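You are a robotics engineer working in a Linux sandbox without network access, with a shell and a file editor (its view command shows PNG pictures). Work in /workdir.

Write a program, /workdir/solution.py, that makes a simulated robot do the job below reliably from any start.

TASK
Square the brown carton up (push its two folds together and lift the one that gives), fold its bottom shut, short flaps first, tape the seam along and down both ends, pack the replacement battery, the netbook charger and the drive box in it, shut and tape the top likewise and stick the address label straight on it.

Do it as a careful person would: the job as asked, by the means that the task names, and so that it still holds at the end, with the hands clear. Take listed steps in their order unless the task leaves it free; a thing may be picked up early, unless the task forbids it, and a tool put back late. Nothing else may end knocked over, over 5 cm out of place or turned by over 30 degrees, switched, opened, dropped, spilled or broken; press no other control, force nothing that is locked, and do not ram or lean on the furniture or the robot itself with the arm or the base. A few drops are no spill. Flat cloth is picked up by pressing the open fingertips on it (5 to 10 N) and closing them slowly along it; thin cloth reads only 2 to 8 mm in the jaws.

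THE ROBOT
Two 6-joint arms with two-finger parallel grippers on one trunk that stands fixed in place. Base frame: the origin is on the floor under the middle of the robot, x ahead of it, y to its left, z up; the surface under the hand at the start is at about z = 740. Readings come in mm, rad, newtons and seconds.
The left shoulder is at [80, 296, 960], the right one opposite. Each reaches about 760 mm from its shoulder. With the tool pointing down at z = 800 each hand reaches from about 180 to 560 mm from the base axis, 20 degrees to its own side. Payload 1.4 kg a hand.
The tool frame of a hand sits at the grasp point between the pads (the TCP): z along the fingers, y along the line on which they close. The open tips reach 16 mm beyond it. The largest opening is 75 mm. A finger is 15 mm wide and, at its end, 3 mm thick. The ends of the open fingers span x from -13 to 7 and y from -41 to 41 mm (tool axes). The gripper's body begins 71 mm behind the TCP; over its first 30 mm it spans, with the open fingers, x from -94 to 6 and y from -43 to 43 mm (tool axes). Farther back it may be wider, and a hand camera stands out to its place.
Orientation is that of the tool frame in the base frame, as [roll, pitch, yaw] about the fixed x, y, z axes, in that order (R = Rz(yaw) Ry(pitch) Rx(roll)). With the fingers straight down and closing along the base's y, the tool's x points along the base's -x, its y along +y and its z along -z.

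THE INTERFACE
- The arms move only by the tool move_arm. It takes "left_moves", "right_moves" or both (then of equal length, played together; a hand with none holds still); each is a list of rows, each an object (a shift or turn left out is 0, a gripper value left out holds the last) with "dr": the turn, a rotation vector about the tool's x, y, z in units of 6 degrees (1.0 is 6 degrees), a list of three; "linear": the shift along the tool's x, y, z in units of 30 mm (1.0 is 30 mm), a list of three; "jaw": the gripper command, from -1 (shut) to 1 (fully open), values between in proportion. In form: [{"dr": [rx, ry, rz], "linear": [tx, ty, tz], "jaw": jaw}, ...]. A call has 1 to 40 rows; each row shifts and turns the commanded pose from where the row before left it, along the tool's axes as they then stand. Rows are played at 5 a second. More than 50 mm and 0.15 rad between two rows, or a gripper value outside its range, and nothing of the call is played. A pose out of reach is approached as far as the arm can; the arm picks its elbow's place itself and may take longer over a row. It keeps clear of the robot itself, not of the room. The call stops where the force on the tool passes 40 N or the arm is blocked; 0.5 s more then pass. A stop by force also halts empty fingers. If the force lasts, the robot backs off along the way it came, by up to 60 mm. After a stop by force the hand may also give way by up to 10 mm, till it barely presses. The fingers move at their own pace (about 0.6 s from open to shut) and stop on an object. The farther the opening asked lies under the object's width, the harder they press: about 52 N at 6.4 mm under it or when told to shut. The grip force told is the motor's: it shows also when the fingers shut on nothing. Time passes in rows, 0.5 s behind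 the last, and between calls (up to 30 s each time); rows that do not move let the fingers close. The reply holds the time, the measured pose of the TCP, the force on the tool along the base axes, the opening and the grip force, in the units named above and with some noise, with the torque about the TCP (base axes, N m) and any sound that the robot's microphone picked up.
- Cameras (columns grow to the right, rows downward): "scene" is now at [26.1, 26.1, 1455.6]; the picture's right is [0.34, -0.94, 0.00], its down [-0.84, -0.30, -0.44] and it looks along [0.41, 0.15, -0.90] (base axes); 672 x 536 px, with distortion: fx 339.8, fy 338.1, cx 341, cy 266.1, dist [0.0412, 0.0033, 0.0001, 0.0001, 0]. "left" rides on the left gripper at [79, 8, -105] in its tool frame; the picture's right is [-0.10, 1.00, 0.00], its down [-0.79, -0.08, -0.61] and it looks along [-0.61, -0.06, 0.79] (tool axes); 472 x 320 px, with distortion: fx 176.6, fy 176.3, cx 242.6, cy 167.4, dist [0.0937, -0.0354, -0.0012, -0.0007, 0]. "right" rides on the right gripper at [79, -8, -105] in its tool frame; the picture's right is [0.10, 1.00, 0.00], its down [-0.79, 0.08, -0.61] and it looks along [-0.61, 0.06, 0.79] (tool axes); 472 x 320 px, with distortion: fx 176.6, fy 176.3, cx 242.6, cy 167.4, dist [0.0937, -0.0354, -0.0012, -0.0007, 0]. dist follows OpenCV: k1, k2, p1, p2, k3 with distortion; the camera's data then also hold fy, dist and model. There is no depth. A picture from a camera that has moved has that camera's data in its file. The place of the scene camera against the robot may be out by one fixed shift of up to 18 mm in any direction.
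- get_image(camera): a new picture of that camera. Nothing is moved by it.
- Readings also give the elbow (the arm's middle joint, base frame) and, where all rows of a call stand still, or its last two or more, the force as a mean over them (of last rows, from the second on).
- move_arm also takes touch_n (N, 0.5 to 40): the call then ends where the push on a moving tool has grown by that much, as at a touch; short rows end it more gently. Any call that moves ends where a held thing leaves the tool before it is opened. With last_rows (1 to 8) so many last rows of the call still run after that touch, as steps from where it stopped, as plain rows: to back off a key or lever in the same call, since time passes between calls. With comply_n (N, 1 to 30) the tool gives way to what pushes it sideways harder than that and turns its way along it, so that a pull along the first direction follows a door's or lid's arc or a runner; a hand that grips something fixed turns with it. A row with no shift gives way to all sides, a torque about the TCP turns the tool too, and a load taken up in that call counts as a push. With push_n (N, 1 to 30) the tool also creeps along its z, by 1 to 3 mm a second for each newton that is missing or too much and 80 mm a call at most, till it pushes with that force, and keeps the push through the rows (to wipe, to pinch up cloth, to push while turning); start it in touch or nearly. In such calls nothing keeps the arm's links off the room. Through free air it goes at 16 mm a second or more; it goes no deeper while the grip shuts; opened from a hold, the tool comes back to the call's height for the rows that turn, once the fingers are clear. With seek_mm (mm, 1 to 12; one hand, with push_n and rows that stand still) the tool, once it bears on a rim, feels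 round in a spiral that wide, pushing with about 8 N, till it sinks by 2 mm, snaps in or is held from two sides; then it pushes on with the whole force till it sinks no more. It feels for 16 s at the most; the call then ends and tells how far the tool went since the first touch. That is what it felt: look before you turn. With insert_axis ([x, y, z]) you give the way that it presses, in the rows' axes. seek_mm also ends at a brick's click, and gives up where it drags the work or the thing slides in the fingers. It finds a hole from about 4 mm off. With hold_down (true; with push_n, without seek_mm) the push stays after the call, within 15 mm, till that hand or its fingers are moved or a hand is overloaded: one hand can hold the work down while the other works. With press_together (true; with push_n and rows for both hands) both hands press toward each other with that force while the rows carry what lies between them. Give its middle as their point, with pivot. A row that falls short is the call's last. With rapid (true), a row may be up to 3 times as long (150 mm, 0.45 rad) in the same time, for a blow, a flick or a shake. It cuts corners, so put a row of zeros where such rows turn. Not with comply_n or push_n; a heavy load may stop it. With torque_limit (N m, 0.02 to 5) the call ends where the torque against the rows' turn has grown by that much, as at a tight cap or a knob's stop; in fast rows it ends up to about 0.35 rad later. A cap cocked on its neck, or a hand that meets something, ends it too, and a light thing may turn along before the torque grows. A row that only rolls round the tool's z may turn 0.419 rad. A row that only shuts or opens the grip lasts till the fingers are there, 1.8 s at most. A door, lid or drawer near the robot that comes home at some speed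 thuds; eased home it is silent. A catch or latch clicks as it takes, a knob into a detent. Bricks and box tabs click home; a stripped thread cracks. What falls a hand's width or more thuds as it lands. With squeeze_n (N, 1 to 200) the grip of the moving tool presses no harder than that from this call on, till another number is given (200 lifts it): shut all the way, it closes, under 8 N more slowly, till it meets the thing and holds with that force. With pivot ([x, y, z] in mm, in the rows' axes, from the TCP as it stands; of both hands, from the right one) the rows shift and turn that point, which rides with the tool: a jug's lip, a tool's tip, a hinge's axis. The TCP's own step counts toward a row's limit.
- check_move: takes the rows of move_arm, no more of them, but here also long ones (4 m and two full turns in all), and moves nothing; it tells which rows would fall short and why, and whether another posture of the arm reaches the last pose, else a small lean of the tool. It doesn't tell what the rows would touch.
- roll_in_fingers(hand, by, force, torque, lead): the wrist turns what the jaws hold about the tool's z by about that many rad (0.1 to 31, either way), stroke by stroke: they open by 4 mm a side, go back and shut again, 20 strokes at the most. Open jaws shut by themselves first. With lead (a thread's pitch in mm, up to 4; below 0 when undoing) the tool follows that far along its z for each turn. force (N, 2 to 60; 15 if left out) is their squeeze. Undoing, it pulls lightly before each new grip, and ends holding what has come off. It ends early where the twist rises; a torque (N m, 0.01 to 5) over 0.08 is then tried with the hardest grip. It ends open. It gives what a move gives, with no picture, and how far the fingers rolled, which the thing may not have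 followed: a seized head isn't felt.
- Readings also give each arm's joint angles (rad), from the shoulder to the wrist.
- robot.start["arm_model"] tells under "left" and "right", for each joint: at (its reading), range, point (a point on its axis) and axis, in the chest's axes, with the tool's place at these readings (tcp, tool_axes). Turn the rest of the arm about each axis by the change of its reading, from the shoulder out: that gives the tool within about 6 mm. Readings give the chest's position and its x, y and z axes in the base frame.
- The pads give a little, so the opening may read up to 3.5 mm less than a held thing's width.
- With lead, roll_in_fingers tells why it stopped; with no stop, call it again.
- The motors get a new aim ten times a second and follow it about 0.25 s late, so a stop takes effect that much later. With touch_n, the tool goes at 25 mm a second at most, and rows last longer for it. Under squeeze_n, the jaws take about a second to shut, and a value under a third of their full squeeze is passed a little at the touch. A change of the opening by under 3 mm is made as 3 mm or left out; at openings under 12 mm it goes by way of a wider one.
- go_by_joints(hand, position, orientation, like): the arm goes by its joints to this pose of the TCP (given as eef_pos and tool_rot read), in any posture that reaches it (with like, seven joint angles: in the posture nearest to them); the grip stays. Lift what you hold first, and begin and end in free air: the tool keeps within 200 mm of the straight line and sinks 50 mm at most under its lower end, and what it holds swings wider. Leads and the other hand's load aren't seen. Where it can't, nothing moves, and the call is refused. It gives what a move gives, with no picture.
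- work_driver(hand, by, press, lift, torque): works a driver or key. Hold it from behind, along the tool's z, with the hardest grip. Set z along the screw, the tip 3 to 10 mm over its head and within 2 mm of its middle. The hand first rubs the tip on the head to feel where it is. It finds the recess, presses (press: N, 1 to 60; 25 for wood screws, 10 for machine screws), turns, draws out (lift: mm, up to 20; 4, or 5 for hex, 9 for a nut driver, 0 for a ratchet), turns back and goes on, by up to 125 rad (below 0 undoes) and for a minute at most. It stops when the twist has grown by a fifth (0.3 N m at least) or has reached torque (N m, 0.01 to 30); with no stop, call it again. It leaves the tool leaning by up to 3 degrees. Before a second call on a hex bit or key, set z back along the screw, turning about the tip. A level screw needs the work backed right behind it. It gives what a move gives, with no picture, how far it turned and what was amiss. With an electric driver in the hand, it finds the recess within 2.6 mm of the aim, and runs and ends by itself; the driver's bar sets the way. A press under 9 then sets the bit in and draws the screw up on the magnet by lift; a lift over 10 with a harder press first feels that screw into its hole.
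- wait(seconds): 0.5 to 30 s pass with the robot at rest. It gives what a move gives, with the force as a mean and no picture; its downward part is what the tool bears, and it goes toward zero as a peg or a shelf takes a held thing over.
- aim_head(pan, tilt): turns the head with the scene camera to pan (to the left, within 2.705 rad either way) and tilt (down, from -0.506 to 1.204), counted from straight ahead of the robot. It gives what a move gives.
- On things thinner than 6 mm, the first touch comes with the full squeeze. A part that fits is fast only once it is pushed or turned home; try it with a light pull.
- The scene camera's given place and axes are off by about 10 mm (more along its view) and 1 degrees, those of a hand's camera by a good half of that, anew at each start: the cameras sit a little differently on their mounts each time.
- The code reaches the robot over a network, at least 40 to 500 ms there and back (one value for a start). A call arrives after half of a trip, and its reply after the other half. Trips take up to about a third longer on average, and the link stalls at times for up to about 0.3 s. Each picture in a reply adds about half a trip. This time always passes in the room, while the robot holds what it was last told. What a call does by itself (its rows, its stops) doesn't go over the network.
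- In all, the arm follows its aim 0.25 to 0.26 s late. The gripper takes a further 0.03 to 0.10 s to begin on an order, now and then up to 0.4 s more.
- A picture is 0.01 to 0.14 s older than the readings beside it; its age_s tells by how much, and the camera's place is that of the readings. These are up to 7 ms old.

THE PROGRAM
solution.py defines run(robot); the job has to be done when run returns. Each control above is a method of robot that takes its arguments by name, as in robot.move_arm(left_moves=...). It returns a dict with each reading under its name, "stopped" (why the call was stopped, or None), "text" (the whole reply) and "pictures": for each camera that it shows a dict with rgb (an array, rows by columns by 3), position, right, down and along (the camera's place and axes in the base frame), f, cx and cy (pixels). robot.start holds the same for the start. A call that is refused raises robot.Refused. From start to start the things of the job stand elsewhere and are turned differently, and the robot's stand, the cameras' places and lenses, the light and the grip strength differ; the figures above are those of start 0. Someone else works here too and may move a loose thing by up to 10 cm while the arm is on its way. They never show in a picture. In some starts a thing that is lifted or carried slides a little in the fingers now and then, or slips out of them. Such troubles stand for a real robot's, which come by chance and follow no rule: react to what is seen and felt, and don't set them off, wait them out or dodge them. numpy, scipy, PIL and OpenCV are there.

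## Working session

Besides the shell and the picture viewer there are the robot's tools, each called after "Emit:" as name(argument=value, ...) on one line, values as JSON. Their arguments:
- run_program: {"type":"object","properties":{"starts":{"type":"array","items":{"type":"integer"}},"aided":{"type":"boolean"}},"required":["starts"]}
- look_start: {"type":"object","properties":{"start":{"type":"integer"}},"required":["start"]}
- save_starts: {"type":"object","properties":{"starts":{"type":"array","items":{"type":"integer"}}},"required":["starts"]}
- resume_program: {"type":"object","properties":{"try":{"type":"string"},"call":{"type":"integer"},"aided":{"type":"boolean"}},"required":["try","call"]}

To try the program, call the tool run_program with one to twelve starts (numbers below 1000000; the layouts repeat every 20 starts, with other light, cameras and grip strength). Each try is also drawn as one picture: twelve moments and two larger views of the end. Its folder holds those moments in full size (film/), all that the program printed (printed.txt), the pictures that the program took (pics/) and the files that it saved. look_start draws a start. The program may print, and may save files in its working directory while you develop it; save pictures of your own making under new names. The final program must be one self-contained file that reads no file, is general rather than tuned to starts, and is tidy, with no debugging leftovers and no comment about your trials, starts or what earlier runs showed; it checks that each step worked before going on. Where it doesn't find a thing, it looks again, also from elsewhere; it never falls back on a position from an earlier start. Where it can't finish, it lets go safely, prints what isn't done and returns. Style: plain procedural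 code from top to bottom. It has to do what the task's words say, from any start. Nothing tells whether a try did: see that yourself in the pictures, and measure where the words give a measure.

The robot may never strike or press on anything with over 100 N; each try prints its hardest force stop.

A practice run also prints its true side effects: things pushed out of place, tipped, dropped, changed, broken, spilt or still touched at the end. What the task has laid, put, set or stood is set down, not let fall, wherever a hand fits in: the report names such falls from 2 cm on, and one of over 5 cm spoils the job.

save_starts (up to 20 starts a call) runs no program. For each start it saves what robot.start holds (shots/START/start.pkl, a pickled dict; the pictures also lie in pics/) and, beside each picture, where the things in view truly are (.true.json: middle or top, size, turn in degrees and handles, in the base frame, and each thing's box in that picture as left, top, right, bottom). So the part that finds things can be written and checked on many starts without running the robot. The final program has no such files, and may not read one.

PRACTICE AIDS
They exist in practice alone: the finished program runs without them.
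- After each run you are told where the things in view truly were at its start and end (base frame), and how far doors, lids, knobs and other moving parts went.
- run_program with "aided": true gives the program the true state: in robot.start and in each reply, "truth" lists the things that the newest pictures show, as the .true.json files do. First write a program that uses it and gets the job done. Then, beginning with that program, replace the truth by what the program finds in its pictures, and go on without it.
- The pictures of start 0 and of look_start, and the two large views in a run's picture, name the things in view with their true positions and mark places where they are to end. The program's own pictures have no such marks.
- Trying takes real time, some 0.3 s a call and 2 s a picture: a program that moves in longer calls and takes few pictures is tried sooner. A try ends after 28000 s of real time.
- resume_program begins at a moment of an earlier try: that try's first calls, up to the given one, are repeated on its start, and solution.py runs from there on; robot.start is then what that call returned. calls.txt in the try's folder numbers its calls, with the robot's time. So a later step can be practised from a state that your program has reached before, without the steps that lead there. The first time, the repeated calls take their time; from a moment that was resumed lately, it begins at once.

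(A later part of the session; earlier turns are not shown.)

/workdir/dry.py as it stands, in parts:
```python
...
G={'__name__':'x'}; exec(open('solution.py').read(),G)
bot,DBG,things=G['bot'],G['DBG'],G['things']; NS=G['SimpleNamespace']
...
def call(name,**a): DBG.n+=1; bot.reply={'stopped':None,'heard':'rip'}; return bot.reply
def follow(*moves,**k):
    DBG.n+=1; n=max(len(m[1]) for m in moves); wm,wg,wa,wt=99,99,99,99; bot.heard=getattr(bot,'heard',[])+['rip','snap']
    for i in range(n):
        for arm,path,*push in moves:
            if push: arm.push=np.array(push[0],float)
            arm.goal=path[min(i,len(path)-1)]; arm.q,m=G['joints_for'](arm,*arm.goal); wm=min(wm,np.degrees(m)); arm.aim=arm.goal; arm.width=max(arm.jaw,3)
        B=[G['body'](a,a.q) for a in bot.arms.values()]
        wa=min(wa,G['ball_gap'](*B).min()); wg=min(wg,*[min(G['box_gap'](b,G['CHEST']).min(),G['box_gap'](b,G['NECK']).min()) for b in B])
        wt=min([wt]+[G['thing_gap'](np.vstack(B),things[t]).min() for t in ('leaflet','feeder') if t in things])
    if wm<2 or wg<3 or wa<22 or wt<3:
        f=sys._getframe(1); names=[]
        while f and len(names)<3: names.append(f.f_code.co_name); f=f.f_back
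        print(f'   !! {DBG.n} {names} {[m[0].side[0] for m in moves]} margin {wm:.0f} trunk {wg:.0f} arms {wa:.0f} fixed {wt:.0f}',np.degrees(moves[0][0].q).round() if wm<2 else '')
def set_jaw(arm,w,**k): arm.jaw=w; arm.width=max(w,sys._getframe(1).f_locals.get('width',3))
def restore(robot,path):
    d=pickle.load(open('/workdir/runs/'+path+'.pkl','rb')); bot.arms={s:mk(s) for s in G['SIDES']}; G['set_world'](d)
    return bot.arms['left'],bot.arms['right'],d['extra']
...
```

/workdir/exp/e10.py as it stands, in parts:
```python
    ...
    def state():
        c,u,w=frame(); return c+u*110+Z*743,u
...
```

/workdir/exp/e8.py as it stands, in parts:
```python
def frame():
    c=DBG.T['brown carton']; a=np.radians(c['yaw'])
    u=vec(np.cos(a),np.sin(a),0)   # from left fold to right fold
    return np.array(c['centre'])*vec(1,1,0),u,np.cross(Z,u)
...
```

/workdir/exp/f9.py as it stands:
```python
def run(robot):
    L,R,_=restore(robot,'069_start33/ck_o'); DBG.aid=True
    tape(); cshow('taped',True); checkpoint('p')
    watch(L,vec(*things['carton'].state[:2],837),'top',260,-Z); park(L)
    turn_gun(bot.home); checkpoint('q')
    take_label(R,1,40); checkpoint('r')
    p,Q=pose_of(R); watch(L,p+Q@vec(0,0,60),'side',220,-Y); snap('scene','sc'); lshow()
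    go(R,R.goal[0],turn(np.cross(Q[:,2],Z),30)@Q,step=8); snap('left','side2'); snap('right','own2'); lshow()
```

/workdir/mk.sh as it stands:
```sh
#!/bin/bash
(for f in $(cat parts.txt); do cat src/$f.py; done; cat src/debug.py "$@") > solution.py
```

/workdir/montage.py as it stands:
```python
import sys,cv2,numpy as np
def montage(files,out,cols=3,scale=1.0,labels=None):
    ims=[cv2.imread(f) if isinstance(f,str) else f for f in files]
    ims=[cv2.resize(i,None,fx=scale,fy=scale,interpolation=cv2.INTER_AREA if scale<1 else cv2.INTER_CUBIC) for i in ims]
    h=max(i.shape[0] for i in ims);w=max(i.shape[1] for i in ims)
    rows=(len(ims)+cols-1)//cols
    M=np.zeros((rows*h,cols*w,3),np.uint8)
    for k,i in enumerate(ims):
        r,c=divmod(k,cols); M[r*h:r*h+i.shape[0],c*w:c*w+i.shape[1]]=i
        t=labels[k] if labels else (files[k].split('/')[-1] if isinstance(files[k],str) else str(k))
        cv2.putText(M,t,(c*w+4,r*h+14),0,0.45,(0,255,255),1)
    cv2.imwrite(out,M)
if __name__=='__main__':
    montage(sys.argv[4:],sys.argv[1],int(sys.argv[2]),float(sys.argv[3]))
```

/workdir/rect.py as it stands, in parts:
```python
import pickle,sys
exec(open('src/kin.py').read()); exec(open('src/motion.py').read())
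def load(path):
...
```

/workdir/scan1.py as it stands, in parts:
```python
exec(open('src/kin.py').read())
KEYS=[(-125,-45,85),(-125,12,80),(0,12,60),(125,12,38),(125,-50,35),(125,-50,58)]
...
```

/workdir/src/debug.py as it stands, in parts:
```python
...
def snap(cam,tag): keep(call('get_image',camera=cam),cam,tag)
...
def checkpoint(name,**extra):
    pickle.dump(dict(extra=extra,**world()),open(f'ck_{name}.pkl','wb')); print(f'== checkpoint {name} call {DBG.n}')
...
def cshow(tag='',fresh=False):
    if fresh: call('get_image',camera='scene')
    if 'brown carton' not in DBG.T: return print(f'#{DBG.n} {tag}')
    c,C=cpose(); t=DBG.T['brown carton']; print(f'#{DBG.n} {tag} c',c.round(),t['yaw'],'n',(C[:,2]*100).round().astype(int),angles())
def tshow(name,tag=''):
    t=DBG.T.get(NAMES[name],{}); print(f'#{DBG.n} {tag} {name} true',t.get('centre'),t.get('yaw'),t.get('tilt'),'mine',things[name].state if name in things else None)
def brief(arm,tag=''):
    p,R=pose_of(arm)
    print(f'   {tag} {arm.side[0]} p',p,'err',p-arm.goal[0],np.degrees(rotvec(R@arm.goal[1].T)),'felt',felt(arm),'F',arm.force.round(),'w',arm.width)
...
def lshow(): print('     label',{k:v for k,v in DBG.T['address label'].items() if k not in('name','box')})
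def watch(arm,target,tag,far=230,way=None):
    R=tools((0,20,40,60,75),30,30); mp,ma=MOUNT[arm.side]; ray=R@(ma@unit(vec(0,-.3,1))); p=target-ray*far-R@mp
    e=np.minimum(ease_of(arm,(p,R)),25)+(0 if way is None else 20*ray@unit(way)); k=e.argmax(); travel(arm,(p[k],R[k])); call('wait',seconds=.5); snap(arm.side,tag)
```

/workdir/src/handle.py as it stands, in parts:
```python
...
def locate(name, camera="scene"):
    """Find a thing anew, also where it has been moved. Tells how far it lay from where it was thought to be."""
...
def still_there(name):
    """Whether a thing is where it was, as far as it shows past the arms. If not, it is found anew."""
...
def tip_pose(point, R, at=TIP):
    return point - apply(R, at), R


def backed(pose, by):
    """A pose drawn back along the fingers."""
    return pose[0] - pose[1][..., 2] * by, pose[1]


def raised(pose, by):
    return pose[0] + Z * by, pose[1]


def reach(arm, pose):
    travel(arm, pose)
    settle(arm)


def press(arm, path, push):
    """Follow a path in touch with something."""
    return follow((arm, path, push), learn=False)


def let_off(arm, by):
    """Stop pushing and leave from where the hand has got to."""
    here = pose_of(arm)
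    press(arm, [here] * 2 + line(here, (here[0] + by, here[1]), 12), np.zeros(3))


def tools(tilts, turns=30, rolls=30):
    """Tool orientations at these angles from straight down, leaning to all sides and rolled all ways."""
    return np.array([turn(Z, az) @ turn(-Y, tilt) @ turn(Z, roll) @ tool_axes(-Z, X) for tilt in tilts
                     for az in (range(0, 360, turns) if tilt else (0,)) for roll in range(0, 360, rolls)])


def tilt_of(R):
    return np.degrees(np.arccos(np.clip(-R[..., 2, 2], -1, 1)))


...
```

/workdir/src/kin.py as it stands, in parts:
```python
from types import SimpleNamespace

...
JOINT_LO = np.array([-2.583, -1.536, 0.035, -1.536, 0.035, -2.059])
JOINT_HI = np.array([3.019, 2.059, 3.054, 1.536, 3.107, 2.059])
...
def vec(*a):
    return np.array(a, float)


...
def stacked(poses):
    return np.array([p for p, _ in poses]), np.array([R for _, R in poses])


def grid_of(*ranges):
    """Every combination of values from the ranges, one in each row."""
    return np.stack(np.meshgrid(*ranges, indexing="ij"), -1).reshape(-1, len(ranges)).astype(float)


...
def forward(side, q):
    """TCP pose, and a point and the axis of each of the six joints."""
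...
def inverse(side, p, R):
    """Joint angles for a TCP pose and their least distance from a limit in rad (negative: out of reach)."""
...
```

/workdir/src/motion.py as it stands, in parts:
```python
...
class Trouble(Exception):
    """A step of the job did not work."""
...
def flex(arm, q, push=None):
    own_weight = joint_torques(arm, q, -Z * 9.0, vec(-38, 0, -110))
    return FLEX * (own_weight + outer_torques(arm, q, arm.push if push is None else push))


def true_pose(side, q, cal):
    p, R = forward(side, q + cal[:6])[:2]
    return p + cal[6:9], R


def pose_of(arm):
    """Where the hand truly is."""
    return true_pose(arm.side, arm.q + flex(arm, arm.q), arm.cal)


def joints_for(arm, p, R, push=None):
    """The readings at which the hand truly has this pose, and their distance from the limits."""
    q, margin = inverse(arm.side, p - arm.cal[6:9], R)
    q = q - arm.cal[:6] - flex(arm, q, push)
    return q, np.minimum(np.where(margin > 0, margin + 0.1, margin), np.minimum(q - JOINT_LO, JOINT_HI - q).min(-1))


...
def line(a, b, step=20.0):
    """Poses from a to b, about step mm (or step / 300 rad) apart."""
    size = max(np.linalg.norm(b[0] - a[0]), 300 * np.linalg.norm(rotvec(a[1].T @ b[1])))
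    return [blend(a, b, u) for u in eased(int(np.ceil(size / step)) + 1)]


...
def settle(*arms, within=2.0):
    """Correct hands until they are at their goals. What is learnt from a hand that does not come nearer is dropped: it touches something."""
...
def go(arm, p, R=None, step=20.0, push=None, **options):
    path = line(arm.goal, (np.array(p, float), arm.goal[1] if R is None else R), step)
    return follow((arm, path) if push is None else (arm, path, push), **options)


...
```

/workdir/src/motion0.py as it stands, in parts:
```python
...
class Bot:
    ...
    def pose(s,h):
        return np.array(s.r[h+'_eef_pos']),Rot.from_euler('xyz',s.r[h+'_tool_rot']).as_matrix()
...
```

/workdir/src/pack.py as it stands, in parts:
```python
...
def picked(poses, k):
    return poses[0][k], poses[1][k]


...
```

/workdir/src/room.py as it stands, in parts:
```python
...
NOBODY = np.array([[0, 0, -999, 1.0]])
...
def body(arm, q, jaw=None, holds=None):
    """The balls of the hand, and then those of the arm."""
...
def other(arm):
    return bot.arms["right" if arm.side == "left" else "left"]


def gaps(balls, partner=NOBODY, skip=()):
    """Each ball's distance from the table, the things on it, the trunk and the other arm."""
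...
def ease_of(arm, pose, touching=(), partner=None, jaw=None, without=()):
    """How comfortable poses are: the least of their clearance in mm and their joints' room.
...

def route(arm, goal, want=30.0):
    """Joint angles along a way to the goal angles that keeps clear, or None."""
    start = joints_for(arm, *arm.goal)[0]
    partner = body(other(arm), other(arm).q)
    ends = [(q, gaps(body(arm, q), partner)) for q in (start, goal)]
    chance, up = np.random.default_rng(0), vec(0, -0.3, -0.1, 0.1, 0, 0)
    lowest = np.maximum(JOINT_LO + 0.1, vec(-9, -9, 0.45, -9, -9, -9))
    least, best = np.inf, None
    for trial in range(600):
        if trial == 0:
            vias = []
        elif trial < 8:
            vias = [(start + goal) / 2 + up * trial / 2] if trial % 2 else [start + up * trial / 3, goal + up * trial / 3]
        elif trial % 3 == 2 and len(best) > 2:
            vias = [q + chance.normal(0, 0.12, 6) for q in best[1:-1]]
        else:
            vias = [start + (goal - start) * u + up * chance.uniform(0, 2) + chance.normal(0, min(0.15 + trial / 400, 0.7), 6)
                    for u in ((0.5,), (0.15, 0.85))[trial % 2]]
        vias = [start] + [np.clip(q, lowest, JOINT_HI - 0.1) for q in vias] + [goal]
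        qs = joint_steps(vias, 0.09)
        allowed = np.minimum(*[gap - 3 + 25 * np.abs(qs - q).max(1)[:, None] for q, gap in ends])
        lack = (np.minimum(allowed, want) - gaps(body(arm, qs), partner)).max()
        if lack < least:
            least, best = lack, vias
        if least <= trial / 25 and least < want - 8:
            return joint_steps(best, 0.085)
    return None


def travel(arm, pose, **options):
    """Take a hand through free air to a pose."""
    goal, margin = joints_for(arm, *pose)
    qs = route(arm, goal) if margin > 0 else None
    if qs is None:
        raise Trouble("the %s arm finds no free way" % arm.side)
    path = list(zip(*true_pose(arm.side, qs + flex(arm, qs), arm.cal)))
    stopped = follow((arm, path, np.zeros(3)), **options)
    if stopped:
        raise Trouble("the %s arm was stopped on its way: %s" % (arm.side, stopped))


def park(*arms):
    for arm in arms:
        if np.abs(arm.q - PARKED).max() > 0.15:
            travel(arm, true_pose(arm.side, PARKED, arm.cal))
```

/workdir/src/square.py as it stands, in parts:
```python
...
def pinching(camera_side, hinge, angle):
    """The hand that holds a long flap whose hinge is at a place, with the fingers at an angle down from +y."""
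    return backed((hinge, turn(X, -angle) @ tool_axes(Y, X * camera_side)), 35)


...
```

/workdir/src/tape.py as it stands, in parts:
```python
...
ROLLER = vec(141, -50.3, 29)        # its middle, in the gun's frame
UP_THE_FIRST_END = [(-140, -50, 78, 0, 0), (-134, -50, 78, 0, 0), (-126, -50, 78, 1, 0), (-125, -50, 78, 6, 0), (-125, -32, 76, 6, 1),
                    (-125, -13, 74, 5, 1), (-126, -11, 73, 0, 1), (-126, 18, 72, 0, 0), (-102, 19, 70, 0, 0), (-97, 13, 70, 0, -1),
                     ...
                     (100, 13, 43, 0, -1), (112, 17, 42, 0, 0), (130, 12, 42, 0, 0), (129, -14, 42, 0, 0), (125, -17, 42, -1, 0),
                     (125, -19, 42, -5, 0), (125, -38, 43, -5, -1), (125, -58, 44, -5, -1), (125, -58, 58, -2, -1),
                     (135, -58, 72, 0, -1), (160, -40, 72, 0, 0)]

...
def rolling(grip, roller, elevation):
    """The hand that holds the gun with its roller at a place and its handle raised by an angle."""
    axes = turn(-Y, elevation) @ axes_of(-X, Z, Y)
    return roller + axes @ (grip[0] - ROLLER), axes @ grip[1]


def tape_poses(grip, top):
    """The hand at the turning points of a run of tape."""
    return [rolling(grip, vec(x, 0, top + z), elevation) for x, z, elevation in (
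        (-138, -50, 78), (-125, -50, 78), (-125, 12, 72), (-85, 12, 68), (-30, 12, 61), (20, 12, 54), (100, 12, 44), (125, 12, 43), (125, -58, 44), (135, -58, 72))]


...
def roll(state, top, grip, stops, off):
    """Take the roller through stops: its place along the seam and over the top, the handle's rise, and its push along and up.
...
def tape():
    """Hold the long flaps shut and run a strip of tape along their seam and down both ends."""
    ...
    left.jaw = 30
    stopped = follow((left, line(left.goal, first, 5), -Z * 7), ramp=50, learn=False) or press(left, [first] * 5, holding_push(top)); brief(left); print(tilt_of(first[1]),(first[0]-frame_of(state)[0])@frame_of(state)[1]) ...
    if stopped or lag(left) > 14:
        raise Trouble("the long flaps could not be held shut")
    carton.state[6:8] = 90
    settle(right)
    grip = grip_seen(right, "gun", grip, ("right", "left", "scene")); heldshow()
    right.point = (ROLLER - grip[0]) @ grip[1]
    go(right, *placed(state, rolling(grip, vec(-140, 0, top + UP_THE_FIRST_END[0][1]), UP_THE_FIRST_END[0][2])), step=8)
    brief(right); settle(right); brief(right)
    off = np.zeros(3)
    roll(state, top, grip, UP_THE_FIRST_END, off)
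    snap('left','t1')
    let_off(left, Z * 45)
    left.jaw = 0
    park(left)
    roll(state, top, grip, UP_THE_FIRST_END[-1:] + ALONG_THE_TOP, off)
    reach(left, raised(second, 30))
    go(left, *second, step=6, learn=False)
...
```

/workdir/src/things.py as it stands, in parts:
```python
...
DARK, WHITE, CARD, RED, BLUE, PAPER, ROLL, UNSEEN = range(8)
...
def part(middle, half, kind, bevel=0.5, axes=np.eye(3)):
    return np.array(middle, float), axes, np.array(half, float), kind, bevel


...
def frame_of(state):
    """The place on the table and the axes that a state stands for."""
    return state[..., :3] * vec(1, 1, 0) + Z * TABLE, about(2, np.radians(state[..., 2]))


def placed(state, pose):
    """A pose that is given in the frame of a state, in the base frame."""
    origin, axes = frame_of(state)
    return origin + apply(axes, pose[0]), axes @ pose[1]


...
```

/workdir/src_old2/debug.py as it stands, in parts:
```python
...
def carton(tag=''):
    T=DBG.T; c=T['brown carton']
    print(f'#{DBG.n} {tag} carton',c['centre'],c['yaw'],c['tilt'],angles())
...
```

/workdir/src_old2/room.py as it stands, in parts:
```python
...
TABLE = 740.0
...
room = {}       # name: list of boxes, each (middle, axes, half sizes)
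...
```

Emit:
resume_program(try="069_start33", call=846, aided=true)

```text
start 33: the program crashed; ended at 1955 s after 55 calls; force stops 0; side effects: tape gun is still touched; picture: runs/073_start33/film.png
truly, at the start (base frame, mm): brown carton middle [249.0, 105.0, 742.0], turned -74.0 degrees; replacement battery middle [371.0, 323.0, 749.0], turned 168.0 degrees; brown carton inside top [211.0, 94.0, 813.0], turned -74.0 degrees; netbook charger middle [498.0, 48.0, 754.0], turned 109.0 degrees; drive box middle [516.0, 206.0, 751.0], turned 175.0 degrees; address label middle [506.0, -178.0, 815.0], turned -98.0 degrees; brown carton back wall middle [287.0, -30.0, 751.0], turned to 178.0 degrees (shut 90.0, open 0.0); brown carton back bottom flap middle [209.0, -52.0, 751.0], turned to 0.0 degrees (shut 90.0, open 0.0); brown carton back top flap middle [366.0, -8.0, 751.0], turned to 0.0 degrees (shut 90.0, open 0.0); brown carton left top flap middle [313.0, 165.0, 748.0], turned to 0.0 degrees (shut 90.0, open 0.0); brown carton front bottom flap middle [171.0, 83.0, 742.0], turned to 0.0 degrees (shut 90.0, open 0.0); brown carton left wall middle [238.0, 143.0, 748.0], turned to 2.0 degrees (shut 90.0, open 0.0); brown carton front top flap middle [328.0, 127.0, 742.0], turned to 0.0 degrees (shut 90.0, open 0.0); brown carton left bottom flap middle [164.0, 122.0, 748.0], turned to 0.0 degrees (shut 90.0, open 0.0); label feeder middle [531.0, -182.0, 777.0], turned -98.0 degrees; red tape gun middle [460.0, -357.0, 769.0], turned 2.0 degrees
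truly, at the end (base frame, mm): brown carton middle [436.0, 84.0, 787.0], turned -11.0 degrees; address label middle [506.0, -178.0, 815.0], turned -98.0 degrees; red tape gun middle [505.0, -4.0, 997.0], turned -18.0 degrees; brown carton front top flap middle [429.0, 49.0, 833.0], turned to 90.4 degrees (shut 90.0, open 0.0); brown carton back top flap middle [418.0, -23.0, 833.0], turned to 90.3 degrees (shut 90.0, open 0.0); brown carton left top flap middle [349.0, 28.0, 829.0], turned to 90.2 degrees (shut 90.0, open 0.0); brown carton back wall middle [411.0, -58.0, 787.0], turned to 91.2 degrees (shut 90.0, open 0.0); brown carton left wall middle [314.0, 34.0, 787.0], turned to 88.8 degrees (shut 90.0, open 0.0); carton leaflet middle [699.0, 118.0, 873.0], turned -92.0 degrees; label feeder middle [531.0, -182.0, 777.0], turned -98.0 degrees
truly, parts that move: brown carton back wall turns from 90 (shut) to 0 (open) degrees: 178 at the start, 91.2 to 178 on the way, 91.2 at the end; brown carton back bottom flap turns from 90 (shut) to 0 (open) degrees: 0 at the start, 0 to 0 on the way, 0 at the end; brown carton back top flap turns from 90 (shut) to 0 (open) degrees: 0 at the start, 0 to 90.4 on the way, 90.3 at the end; brown carton left top flap turns from 90 (shut) to 0 (open) degrees: 0 at the start, 0 to 90.2 on the way, 90.2 at the end; brown carton front bottom flap turns from 90 (shut) to 0 (open) degrees: 0 at the start, 0 to 0 on the way, 0 at the end; brown carton left wall turns from 90 (shut) to 0 (open) degrees: 2 at the start, 2 to 88.8 on the way, 88.8 at the end; brown carton front top flap turns from 90 (shut) to 0 (open) degrees: 0 at the start, 0 to 90.4 on the way, 90.4 at the end; brown carton left bottom flap turns from 90 (shut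) to 0 (open) degrees: 0 at the start, 0 to 0 on the way, 0 at the end
take gun right 21.8
    l p [374.7  28.3 852.4] err [-1.9  0.1  4.1] [ 0.1  0.4 -0.5] felt [  3.2  -1.  -16.5] F [-3.  0. 21.] w 30.9
45.00000000000001 [ 51.3   0.  108.3]
#872 held c [424.  13. 787.] -11.0 n [  0   0 100] btf:90 ftf:90 ltf:90 lw:88 rtf:90
   in hand gun ('right', 'left', 'scene') [0.8 0.1 0.6] [-3.1 -0.1  1.8 -0.4  1.2 -0.2]
      centre [ 585.9  -15.1 1010.8] true [584.0, -19.0, 1011.0] z [-20.2 -97.9  -2.4] roller [575.   -9.3 861.6] {'yaw': -9.0, 'tilt': 91, 'foot_top_z': [846.0, 1176.0], 'handles': [[542.0, -12.0, 1097.0]]}
    r p [562.9  -7.8 977.4] err [ 4.2 -1.8  6.3] [ 0.1 -1.  -0.1] felt [-0.2 -0.1  0.3] F [ 1.  0. -1.] w 21.8
    r p [558.2  -6.6 970.9] err [-0.5 -0.6 -0.2] [ 0.2  0.6 -0.2] felt [ 0.   0.1 -0.1] F [-1.  0. -5.] w 21.8
   (-134, -50) [ 5. -2. -8.] [0. 1. 2.]
   (-126, -50) [  1.   1. -12.] [1. 2. 4.]
  [890] heard: rip
   (-125, -50) [-5.  0. -8.] [7. 3. 5.]
  [891] heard: rip, snap, rip
   (-125, -32) [-2. -1. -2.] [7. 4. 6.]
  [892] heard: rip
   (-125, -13) [ 0. -3.  7.] [5. 2. 4.]
   (-126, -11) [-1. -3.  3.] [1. 3. 4.]
   (-126, 18) [ 2.  7. -7.] [1. 2. 3.]
   (-102, 19) [-1.  1.  2.] [1. 2. 3.]
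   (-97, 13) [ 2.  1. -3.] [1. 2. 2.]
  [897] heard: rip
   (-95, 12) [ 3. -0.  0.] [ 2.  2. -3.]
  [898] heard: rip
   (-85, 12) [-1.  1.  2.] [ 2.  2. -8.]
  [901] left hand out of reach, approached as far as the arm can: row 24 (row 24: the arm can't take that pose from this posture; short by 14.0 mm and 0.07 rad)
Traceback (most recent call last):
  File "solution.py", line 2192, in run
    tape(); cshow('taped',True); checkpoint('p')
    ~~~~^^
  File "solution.py", line 1869, in tape
    park(left)
    ~~~~^^^^^^
  File "solution.py", line 586, in park
    travel(arm, true_pose(arm.side, PARKED, arm.cal))
    ~~~~~~^^^^^^^^^^^^^^^^^^^^^^^^^^^^^^^^^^^^^^^^^^^
  File "solution.py", line 580, in travel
    raise Trouble("the %s arm was stopped on its way: %s" % (arm.side, stopped))
<run_path>.Trouble: the left arm was stopped on its way: row 24 (row 24: the arm can't take that pose from this posture; short by 14.0 mm and 0.07 rad)
```

```bash
cd /workdir && cat > exp/dryspy.py <<'E'
def DRY(G):
    f=G['follow']
    def spy(*moves,**k):
        import sys
        if sys._getframe(1).f_code.co_name=='travel' and sys._getframe(2).f_code.co_name=='park' and sys._getframe(3).f_code.co_name=='tape':
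            arm,path=moves[0][:2]; print(np.degrees([joints_for(arm,*p)[0] for p in path]).round()[::3],len(path), np.degrees(JOINT_LO),np.degrees(JOINT_HI))
        return f(*moves,**k)
    G['follow']=spy
E
./mk.sh exp/f9.py exp/dryspy.py && timeout 500 python dry.py 2>&1 | grep -v "^   (" | head -16 | cut -c1-200
```

```text
take gun right 21.5
45.00000000000001 [ 51.3   0.  108.3]
[[ 48.  12. 119.  11. 117.  29.]
 [ 42.   7. 119.  23. 119.  21.]
 [ 35.  -1. 118.  38. 122.  10.]
 [ 28.  -9. 118.  54. 124.  -1.]
 [ 23. -15. 117.  66. 126.  -9.]
 [ 18. -15. 115.  68. 125. -10.]
 [ 11. -13. 111.  68. 121.  -9.]
 [  1. -11. 105.  68. 117.  -7.]
 [-10.  -9.  98.  68. 111.  -6.]
 [-22.  -7.  91.  68. 105.  -4.]
 [-34.  -4.  84.  68. 100.  -3.]
 [-44.  -2.  78.  68.  95.  -1.]
 [-51.  -1.  74.  68.  92.  -0.]] 39 [-148.  -88.    2.  -88.    2. -118.] [173. 118. 175.  88. 178. 118.]
[[ 12.  59.  45.  74.  57.  93.]
```

```bash
cd /workdir && python - <<'E'
s=open('src/motion.py').read()
s=s.replace('''        if stopped:
            for arm in arms:
                arm.aim, arm.drive = forward(arm.side, arm.q)[:2], np.zeros(6)
                arm.goal, arm.bias, arm.push = pose_of(arm), np.zeros(6), np.zeros(3)
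            return stopped
''','''        if stopped:
            for arm in arms:
                if 'row ' in stopped and not reply['stopped']: i=int(stopped.split('row ')[1].split()[0].strip(',:')); print('    aims',arm.side,*[np.degrees(inverse(arm.side,*st[arms.index(arm)][0])[0]).round() for st in part[max(i-2,0):i+2]])
                take_aim(arm, reply["stopped"])
            return stopped
''')
s=s.replace('''def follow(''','''def take_aim(arm, known):
    """Start afresh from where the hand is. Rows that fell short leave the robot's aim unknown, so it is then set anew."""
    arm.aim = forward(arm.side, arm.q)[:2]
    if not known:
        with suppress(bot.robot.Refused):
            call("go_by_joints", hand=arm.side, position=arm.aim[0].tolist(), orientation=Rot.from_matrix(arm.aim[1]).as_euler("xyz").tolist())
    arm.goal, arm.bias, arm.drive, arm.push = pose_of(arm), np.zeros(6), np.zeros(6), np.zeros(3)


def follow(''')
open('src/motion.py','w').write(s)
s=open('src/kin.py').read(); print(s[:700])
s=s.replace("from types import","from contextlib import suppress\nfrom types import",1)
open('src/kin.py','w').write(s)
s=open('src/room.py').read()
a=s.index("def travel("); b=s.index("def park(")
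s=s[:a]+'''def travel(arm, pose):
    """Take a hand through free air to a pose."""
    goal, margin = joints_for(arm, *pose)
    for _ in range(3):
        qs = route(arm, goal) if margin > 0 else None
        if qs is None:
            raise Trouble("the %s arm finds no free way" % arm.side)
        stopped = follow((arm, list(zip(*true_pose(arm.side, qs + flex(arm, qs), arm.cal))), np.zeros(3)))
        if not stopped:
            return
        if bot.reply["stopped"]:
            break
    raise Trouble("the %s arm was stopped on its way: %s" % (arm.side, stopped))


'''+s[b:]
open('src/room.py','w').write(s)
s=open('src/tape.py').read()
s=s.replace("(-140, -50, 78, 0, 0), (-134, -50, 78, 0, 0), (-126, -50, 78, 1, 0), (-125, -50, 78, 6, 0), (-125, -32, 76, 6, 1),","(-140, -38, 78, 0, 0), (-134, -38, 78, 0, 0), (-126, -38, 78, 1, 0), (-125, -38, 78, 6, 0), (-125, -26, 76, 6, 1),")
s=s.replace("    park(left)\n    roll(state","    travel(left, raised(backed(second, 150), 60))\n    roll(state")
open('src/tape.py','w').write(s)
E
grep -n "heard\|^   (" runs/058_start33/printed.txt | cut -c1-60 | tr '\n' '|' | sed 's/  */ /g'; ./mk.sh exp/f9.py && timeout 500 python dry.py 2>&1 | grep -v "^   (" | tail -6 | cut -c1-200
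```

```text
from types import SimpleNamespace

import cv2
import numpy as np
from scipy.ndimage import maximum_filter1d
from scipy.spatial.transform import Rotation as Rot

# ---------------------------------------------------------------- geometry and the arms' kinematics
# Lengths are in mm. A pose is (position, axes). Most functions also take stacks of their arguments.

X, Y, Z = np.eye(3)
SIDES = ("left", "right")
JOINT_LO = np.array([-2.583, -1.536, 0.035, -1.536, 0.035, -2.059])
JOINT_HI = np.array([3.019, 2.059, 3.054, 1.536, 3.107, 2.059])
TOOL0 = np.array([[0., 0, 1], [0, 1, 0], [-1, 0, 0]])


def vec(*a):
    return np.array(a, float)


def size(v):
    return np.linalg.norm(v, axis=-1)


def 
12: [419] heard: rip|15: [421] heard: rip|26: [431] heard: rip|29: [433] heard: rip|32: [435] heard: rip|37: [445] heard: rip|40: [447] heard: rip|43: [449] heard: rip, rip|46: [451] heard: rip|49: [453] heard: rip|62: [465] heard: rip|69: [471] heard: snap|    DBG.dry=1; t=time.time(); G['run'](None); print('dry end, calls',DBG.n,'cpu %.0f'%(time.time()-t))
                              ~~~~~~~~^^^^^^
  File "<string>", line 2205, in run
  File "<string>", line 1882, in tape
  File "<string>", line 587, in travel
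x.Trouble: the left arm finds no free way
```

```bash
cd /workdir && sed -i 's/    travel(left, raised(backed(second, 150), 60))/    park(left)/' src/tape.py && sed -i 's/(125, -38, 43, -5, -1), (125, -58, 44, -5, -1), (125, -58, 58, -2, -1),/(125, -32, 43, -5, -1), (125, -46, 44, -5, -1), (125, -46, 58, -2, -1),/; s/(135, -58, 72, 0, -1), (160, -40/(135, -46, 72, 0, -1), (160, -35/; s/(-138, -50, 78), (-125, -50, 78)/(-138, -40, 78), (-125, -40, 78)/; s/(125, -58, 44), (135, -58, 72))/(125, -48, 44), (135, -48, 72))/' src/tape.py && ./mk.sh exp/f9.py && timeout 500 python dry.py 2>&1 | grep -v "^   (" | tail -6 | cut -c1-200
```

```text
take gun right 21.5
45.00000000000001 [ 51.3   0.  108.3]
take gun right 21.5
   !! 912 ['go', 'take_label', 'run'] ['r'] margin 39 trunk 99 arms 99 fixed 1 
   !! 913 ['go', 'take_label', 'run'] ['r'] margin 43 trunk 99 arms 99 fixed 1 
dry end, calls 919 cpu 1
```

Emit:
resume_program(try="069_start33", call=846, aided=true)

```text
start 33: the program ran to its end; ended at 2177 s after 151 calls; force stops 0; side effects: ship label is still touched; picture: runs/074_start33/film.png
truly, at the start (base frame, mm): brown carton middle [249.0, 105.0, 742.0], turned -74.0 degrees; replacement battery middle [371.0, 323.0, 749.0], turned 168.0 degrees; brown carton inside top [211.0, 94.0, 813.0], turned -74.0 degrees; netbook charger middle [498.0, 48.0, 754.0], turned 109.0 degrees; drive box middle [516.0, 206.0, 751.0], turned 175.0 degrees; address label middle [506.0, -178.0, 815.0], turned -98.0 degrees; brown carton back wall middle [287.0, -30.0, 751.0], turned to 178.0 degrees (shut 90.0, open 0.0); brown carton back bottom flap middle [209.0, -52.0, 751.0], turned to 0.0 degrees (shut 90.0, open 0.0); brown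 carton back top flap middle [366.0, -8.0, 751.0], turned to 0.0 degrees (shut 90.0, open 0.0); brown carton left top flap middle [313.0, 165.0, 748.0], turned to 0.0 degrees (shut 90.0, open 0.0); brown carton front bottom flap middle [171.0, 83.0, 742.0], turned to 0.0 degrees (shut 90.0, open 0.0); brown carton left wall middle [238.0, 143.0, 748.0], turned to 2.0 degrees (shut 90.0, open 0.0); brown carton front top flap middle [328.0, 127.0, 742.0], turned to 0.0 degrees (shut 90.0, open 0.0); brown carton left bottom flap middle [164.0, 122.0, 748.0], turned to 0.0 degrees (shut 90.0, open 0.0); label feeder middle [531.0, -182.0, 777.0], turned -98.0 degrees; red tape gun middle [460.0, -357.0, 769.0], turned 2.0 degrees
truly, at the end (base frame, mm): brown carton middle [436.0, 84.0, 787.0], turned -11.0 degrees; address label middle [451.0, -174.0, 928.0], turned -97.0 degrees; brown carton back top flap middle [418.0, -23.0, 833.0], turned to 90.2 degrees (shut 90.0, open 0.0); brown carton back wall middle [411.0, -58.0, 787.0], turned to 91.3 degrees (shut 90.0, open 0.0); brown carton front top flap middle [429.0, 49.0, 833.0], turned to 90.3 degrees (shut 90.0, open 0.0); brown carton left top flap middle [349.0, 28.0, 829.0], turned to 90.0 degrees (shut 90.0, open 0.0); brown carton back bottom flap middle [418.0, -23.0, 742.0], turned to 90.0 degrees (shut 90.0, open 0.0); label feeder middle [531.0, -182.0, 777.0], turned -98.0 degrees; brown carton left wall middle [314.0, 34.0, 787.0], turned to 88.7 degrees (shut 90.0, open 0.0); red tape gun middle [464.0, -359.0, 769.0], turned 2.0 degrees; carton leaflet middle [699.0, 118.0, 873.0], turned -92.0 degrees
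truly, parts that move: brown carton back wall turns from 90 (shut) to 0 (open) degrees: 178 at the start, 91.2 to 178 on the way, 91.3 at the end; brown carton back bottom flap turns from 90 (shut) to 0 (open) degrees: 0 at the start, 0 to 90 on the way, 90 at the end; brown carton back top flap turns from 90 (shut) to 0 (open) degrees: 0 at the start, 0 to 90.4 on the way, 90.2 at the end; brown carton left top flap turns from 90 (shut) to 0 (open) degrees: 0 at the start, 0 to 90.2 on the way, 90 at the end; brown carton front bottom flap turns from 90 (shut) to 0 (open) degrees: 0 at the start, 0 to 0 on the way, 0 at the end; brown carton left wall turns from 90 (shut) to 0 (open) degrees: 2 at the start, 2 to 88.8 on the way, 88.7 at the end; brown carton front top flap turns from 90 (shut) to 0 (open) degrees: 0 at the start, 0 to 90.4 on the way, 90.3 at the end; brown carton left bottom flap turns from 90 (shut) to 0 (open) degrees: 0 at the start, 0 to 0 on the way, 0 at the end
-4. -0.] [0. 1. 1.]
  [918] heard: rip
   (125, -19) [ 5. -3. -3.] [-4.  1.  1.]
  [919] heard: rip
   (125, -32) [ 3.  1. -2.] [-3.  3.  2.]
  [920] heard: rip
   (125, -46) [ 2.  3. -2.] [-3.  2.  1.]
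  [921] heard: snap, rip, snap
   (125, -46) [ 5. 11. -9.] [0. 3. 5.]
   (135, -46) [ 3.  3. -1.] [0. 3. 3.]
   (160, -35) [-7. -4.  6.] [1. 3. 4.]
   in hand gun ('right',) [0.8] [ 1.3 -0.3  3.5  0.   3.  -0.3]
   fit gun right 0.62 0.62 0.62 [ 444.2 -395.1   43.3]
#937  gun true [440.0, -396.0, 769.0] 43.0 0 mine [ 444.2 -395.1   43.3]
   fit carton scene 0.64 0.52 0.60 0.60 [425.5  17.2 169. ]
#941 taped c [424.  13. 787.] -11.0 n [  0   0 100] btf:90 ftf:90 ltf:90 lw:88 rtf:90
== checkpoint p call 941
take gun right 21.8
   in hand gun ('right',) [1.] [12.1 -0.1  2.9 -0.   0.  -0.4]
#970  gun true [464.0, -359.0, 769.0] 2.0 0 mine [ 466.  -357.7    2.4]
== checkpoint q call 970
   fit feeder right 0.63 0.63 0.63 [ 543.7 -181.4  -97.9]
#973  feeder true [531.0, -182.0, 777.0] -98.0 0 mine [ 543.7 -181.4  -97.9]
    r p [ 464.2 -169.7  826.1] err [-1.   0.8  0.8] [0.  0.1 0.2] felt [0. 0. 0.] F [-4. -2.  2.] w 29.8
    r p [ 468.  -169.6  836.8] err [ 2.8  1.  11.6] [-1.4 -1.6 -0.6] felt [ 3.5  0.3 -4. ] F [-9.  1.  7.] w 0.4
    r p [ 462.6 -171.   838.6] err [ 1.4 -1.   1.3] [-0.8 -1.1 -0.7] felt [-0.9  1.  -0.8] F [ 5.  2. -3.] w 0.4
     label {'centre': [509.0, -181.0, 827.0], 'size': [76.0, 114.0, 0.0], 'yaw': -98.0, 'tilt': 0, 'foot_top_z': [815.0, 839.0]}
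    r p [ 443.8 -171.8  856.8] err [-1.6 -4.  -3.4] [-0.4  0.3 -0.7] felt [-1.4  0.9  1.1] F [ 4.  2. -3.] w 0.4
     label {'centre': [489.0, -183.0, 836.0], 'size': [76.0, 114.0, 0.0], 'yaw': -99.0, 'tilt': 20, 'foot_top_z': [815.0, 857.0]}
    r p [ 413.8 -166.6  892.7] err [-1.8 -2.9 -2.6] [-0.1  0.2 -0.5] felt [-0.6  0.4  0.6] F [ 5.  3. -2.] w 0.4
     label {'centre': [451.0, -176.0, 855.0], 'size': [76.0, 114.0, 0.0], 'yaw': -98.0, 'tilt': 41, 'foot_top_z': [817.0, 893.0]}
    r p [ 403.5 -162.9  951.2] err [-2.2 -0.6 -4.1] [0.5 0.5 0.1] felt [-0.8 -0.3  1. ] F [ 1. -0. -4.] w 0.4
     label {'centre': [435.0, -171.0, 908.0], 'size': [76.0, 114.0, 0.0], 'yaw': -98.0, 'tilt': 51, 'foot_top_z': [864.0, 951.0]}
== checkpoint r call 990
     label {'centre': [436.0, -170.0, 909.0], 'size': [76.0, 114.0, 0.0], 'yaw': -98.0, 'tilt': 51, 'foot_top_z': [866.0, 953.0]}
     label {'centre': [451.0, -174.0, 928.0], 'size': [76.0, 114.0, 0.0], 'yaw': -97.0, 'tilt': 27, 'foot_top_z': [905.0, 950.0]}
```

```bash
cd /workdir && r=runs/074_start33; head -42 $r/printed.txt | sed -n '8,42p' | cut -c1-60 | tr '\n' '|' | sed 's/  */ /g'; python montage.py tmp/m.png 3 1.0 $r/top.png $r/l0.png $r/l1.png $r/l2_35.png $r/l2_130.png $r/own2.png $r/side.png $r/side2.png $r/t1.png
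```

```text
 r p [560.1 -5.2 983.5] err [ 1.1 -0.5 0.6] [ 0.1 -0.1 | (-134, -38) [ 3. 2. -8.] [0. 1. 2.]| [885] heard: rip| (-126, -38) [ 1. 1. -12.] [1. 2. 3.]| [886] heard: snap, rip| (-125, -38) [-5. -0. -8.] [7. 3. 5.]| [887] heard: rip| (-125, -26) [-3. -6. 5.] [7. 3. 4.]| [888] heard: rip| (-125, -13) [ 0. -2. 1.] [5. 3. 4.]| (-126, -11) [-2. 1. 3.] [1. 2. 3.]| (-126, 18) [ 4. 6. -9.] [1. 2. 4.]| (-102, 19) [-2. 2. 1.] [1. 2. 3.]| (-97, 13) [ 1. 3. -2.] [1. 2. 2.]| [893] heard: rip| (-95, 12) [4. 1. 0.] [ 2. 2. -3.]| [894] heard: rip| (-85, 12) [-1. 1. 2.] [ 2. 1. -8.]| [897] left hand out of reach, approached as far as the arm| aims left [ -9. -38. 79. 60. 87. 14.] [-13. -40. 77| [900] heard: rip| (-55, 12) [-1. 1. 3.] [ 2. 1. -9.]| [901] heard: rip| (-20, 12) [0. 1. 3.] [ 2. 1. -9.]| [902] heard: rip| (20, 12) [-1. 2. 4.] [ 2. 1. -9.]| [909] heard: rip| l p [523.5 60.6 853.8] err [ 0.8 -2.4 3.7] [-0.6 -0.2 | [910] heard: rip| (60, 12) [-5. 3. 5.] [ 3. 1. -9.]| [911] heard: rip| (85, 12) [-0. 2. 4.] [ 1. -0. -10.]| [912] heard: rip| (98, 12) [ 5. -0. 2.] [ 1. -0. -6.]| (100, 13) [ 2. -1. 3.] [-1. -1. -1.]|
```

View /workdir/tmp/m.png

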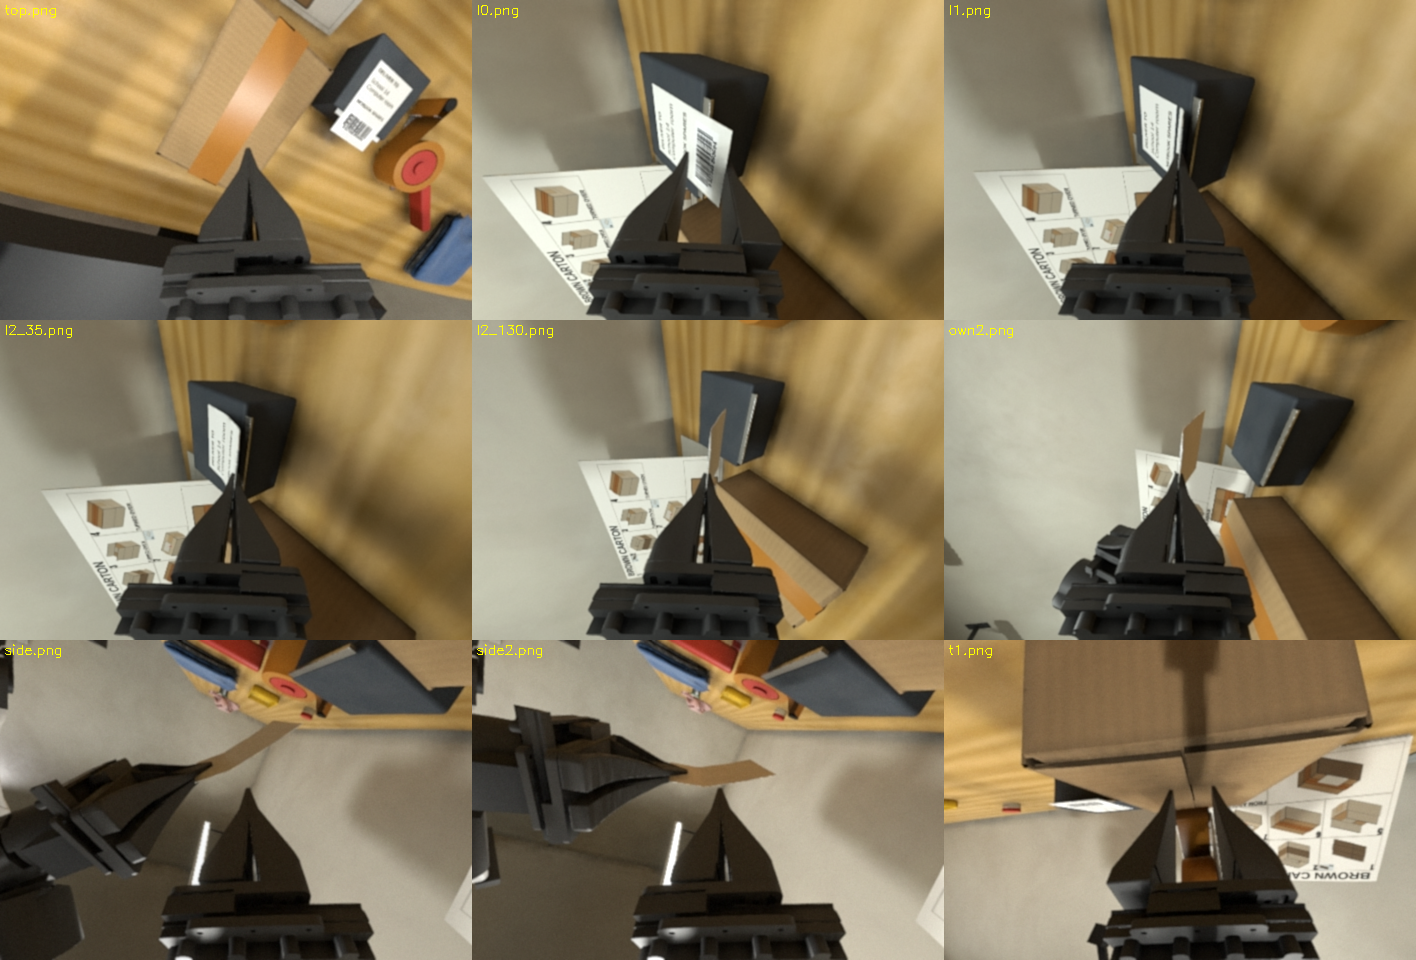

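```bash
cd /workdir && grep -A1 "897\]" runs/074_start33/printed.txt
```

```text
  [897] left hand out of reach, approached as far as the arm can: row 24 (row 24: the arm can't take that pose from this posture; short by 14.0 mm and 0.07 rad)
    aims left [ -9. -38.  79.  60.  87.  14.] [-13. -40.  77.  62.  86.  13.] [  95.  -20.   73. -155.  161.  178.] [ 119.  -18.   77. -147.  132. -173.]
```

```bash
cd /workdir
python - <<'E'
s=open('src/room.py').read()
s=s.replace('''        lack = (np.minimum(allowed, want) - gaps(body(arm, qs), partner)).max()
''','''        lack = max((np.minimum(allowed, want) - gaps(body(arm, qs), partner)).max(), 100 - wrist_reach(qs).min())
''')
s=s.replace('''def route(''','''def wrist_reach(q):
    """How far the wrist lies ahead of the shoulder's upright axis; the arm can't follow a pose across it."""
    return forward("left", q * vec(0, 1, 1, 1, 1, 1))[2][..., 4, 0] - 60


def route(''')
open('src/room.py','w').write(s)
s=open('src/tape.py').read()
a=s.index("    go(right, *placed(state, rolling(grip, vec(-140, 0, top + UP"); b=s.index("    off = np.zeros(3)")
s=s[:a]+'''    for x, z in ((-150, -56), (-140, -36)):
        go(right, *placed(state, rolling(grip, vec(x, 0, top + z), 78)), step=7)
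    brief(right); settle(right, within=3); brief(right)
'''+s[b:]
s=s.replace(", -38, 78,",", -36, 78,").replace("(125, -46, 44, -5, -1), (125, -46, 58, -2, -1)","(125, -44, 44, -5, -1), (126, -42, 46, -1, 0), (127, -40, 58, -1, 0)").replace("(135, -46, 72, 0, -1)","(135, -40, 72, 0, 0)")
open('src/tape.py','w').write(s)
E
cat > src/label.py <<'E'

# ---------------------------------------------------------------- the label
# It is pinched at the end that sticks out of the feeder, and laid along the seam. A label's frame has y toward its free end.

LABEL = part(np.zeros(3), (38, 57, 0.2), WHITE)
FREE = 98.0                                     # its length beyond the fingertips


def pinch_at(camera_side, pitch, y, z):
    return tip_pose(vec(0, y, z), pinching(camera_side, Z, pitch)[1])


def peeling_poses(camera_side, pitch):
    """The hand before the feeder, at the label and on its way off with it, in the feeder's frame."""
    return [pinch_at(camera_side, pitch, y - 67, z + 75) for y, z in ((-34, 5), (0, 2), (-4, 14), (-20, 35), (-50, 70), (-55, 135))]


def sticking_poses(camera_side, pitch):
    """The hand that brings the label's free end down on the carton and swings down about it, in the label's frame there."""
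    return [pinch_at(camera_side, pitch, 57 - FREE * np.cos(a), 4 + FREE * np.sin(a) + up)
            for a, up in zip(np.radians(np.r_[pitch + 12, np.linspace(pitch + 12, 0, 13)]), [40] + [0] * 13)]


def on_top(spot, pose):
    """A pose in the frame of a label that lies at a spot of the shut carton."""
    return placed(things["carton"].state, raised(placed(spot, pose), 97 - TABLE))


def presser(arm, spot, partner):
    """The ease and the orientation of a hand that presses the label on, with the fingertips side by side."""
    R = tools((0, 15, 30, 42), 30, 30)
    R = R[np.abs(R[:, 2, 1]) < 0.01]
    ease = np.min([ease_of(arm, on_top(spot, tip_pose(vec(0, y, z), R)), ("carton",), near, 30)
                   for y, z, near in ((15, 0, partner), (15, 45, partner), (-52, 0, NOBODY), (52, 0, NOBODY))], axis=0)
    k = np.argmax(np.minimum(ease, 15) + 8 * np.abs(R[:, 0, 1]) - tilt_of(R) / 15)
    return ease[k], R[k]


def label_plan():
    """The arm, the side of its camera and its pitch to take the label with, the spot for it, the pitch there and the other hand's orientation."""
    options = []
    for arm in bot.arms.values():
        for camera_side in (1, -1):
            taking = max((min(ease_of(arm, placed(things["feeder"].state, stacked(peeling_poses(camera_side, pitch))), ("feeder",), NOBODY, 30).min(), 18)
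                          - abs(pitch - 35) / 5, pitch) for pitch in range(25, 56, 5))
            for y, way, pitch in grid_of((-22, 22), (-90, 90), (35, 45)):
                spot = vec(0, y, way)
                poses = on_top(spot, stacked(sticking_poses(camera_side, pitch)))
                ease = ease_of(arm, poses, ("carton",), NOBODY, 10).min()
                if ease > 0:
                    pressing, R = presser(other(arm), spot, body(arm, joints_for(arm, *picked(poses, -1))[0], 10))
                    options.append((min(ease, taking[0], pressing) - pitch / 10, arm, camera_side, taking[1], spot, pitch, R))
    best = max(options, key=lambda option: option[0], default=(-99,))
    if best[0] < -10:
        raise Trouble("the label can't be brought to the carton")
    print('label',round(best[0]),best[1].side,*best[2:6],best[6][:,2],best[6][:,1])
    return best[1:]


def take_label(arm, camera_side, pitch):
    feeder = things["feeder"]
    park(other(arm))
    arm.jaw = 30
    reach(arm, placed(feeder.state, peeling_poses(camera_side, pitch)[0]))
    locate("feeder", arm.side); tshow('feeder')
    before, at, *away = [placed(feeder.state, pose) for pose in peeling_poses(camera_side, pitch)]
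    go(arm, *before, step=6)
    settle(arm)
    go(arm, *at, step=5)
    set_jaw(arm, 0, squeeze_n=40); brief(arm)
    follow((arm, sum((line(a, b, 6) for a, b in zip([at] + away, away)), [])), learn=False)
    arm.holds = np.array([(x, 0, z, 12) for x in (-30, 0, 30) for z in (30, 70, 105)], float)


def stick_label(arm, camera_side, spot, pitch, R):
    helper = other(arm)
    reach(arm, on_top(spot, sticking_poses(camera_side, pitch)[0]))
    still_there("carton")
    above, first, *arc = [on_top(spot, pose) for pose in sticking_poses(camera_side, pitch)]
    go(arm, *above, step=8)
    go(arm, *raised(first, 12), step=6)
    settle(arm); snap(arm.side,'s0'); lshow()
    follow((arm, line(arm.goal, first, 4) + arc[:6]), learn=False); snap(arm.side,'s1'); lshow()
    follow((arm, arc[6:]), learn=False); brief(arm); snap(arm.side,'s2'); lshow()
    arm.holds = ()

    def fingertips(y, z=0):
        return on_top(spot, tip_pose(vec(0, y, z + 7.5 * abs(R[2, 0])), R))

    helper.jaw = 30
    reach(helper, fingertips(15, 45)); snap(helper.side,'s3')
    go(helper, *fingertips(15, 2), step=6, learn=False)
    press(helper, [fingertips(15)] * 3, -Z * 8); brief(helper); snap(arm.side,'s4'); lshow(); checkpoint('s')
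    arm.jaw = 8
    follow((arm, [raised(arc[-1], z) for z in (1, 2, 3)]), learn=False); brief(arm); snap(arm.side,'s5')
    for y, z in ((-8, 5), (-16, 6), (-30, 10), (-50, 30)):
        go(arm, *on_top(spot, pinch_at(camera_side, pitch, 57 - FREE + y, 4 + z)), step=4, learn=False); brief(arm); snap(arm.side,'s6_%d'%-y); lshow()
    park(arm)
    for ends in ((15, -54), (0, 54)):
        if ends[0] == 0:
            go(helper, *fingertips(0, 20), step=8)
            go(helper, *fingertips(0, 2), step=6, learn=False)
        press(helper, [fingertips(ends[0])] * 2 + line(*map(fingertips, ends), 5), -Z * 6); brief(helper)
        let_off(helper, Z * 25); snap(helper.side,'s7_%d'%ends[0]); lshow()
    park(helper)
E
cat > exp/f10.py <<'E'
def run(robot):
    L,R,_=restore(robot,'074_start33/ck_q'); DBG.aid=True
    o,F=frame_of(things['carton'].state)
    for k in (1,-1):
        try: watch(L,o+F@vec(113*k,0,50),'end%d'%k,200,F@vec(-k,0.6,-.5))
        except Trouble as e: print(e)
    park(L)
    arm,cs,p1,spot,p2,Q=label_plan(); take_label(arm,cs,p1); stick_label(arm,cs,spot,p2,Q); checkpoint('u')
    watch(L,vec(*things['carton'].state[:2],837),'top',260,-Z); lshow(); cshow()
E
./mk.sh exp/f10.py && timeout 500 python dry.py 2>&1 | grep -v "^   (" | tail -12 | cut -c1-200
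```

```text
label 5 left -1 35 [  0. -22.  90.] 35.0 [-0.6 -0.3 -0.7] [ 0.5 -0.9  0. ]
   !! 979 ['go', 'take_label', 'run'] ['l'] margin 18 trunk 62 arms 99 fixed -1 
   !! 980 ['take_label', 'run', '<module>'] ['l'] margin 18 trunk 63 arms 99 fixed 3 
dry end, calls 1003 cpu 1
```

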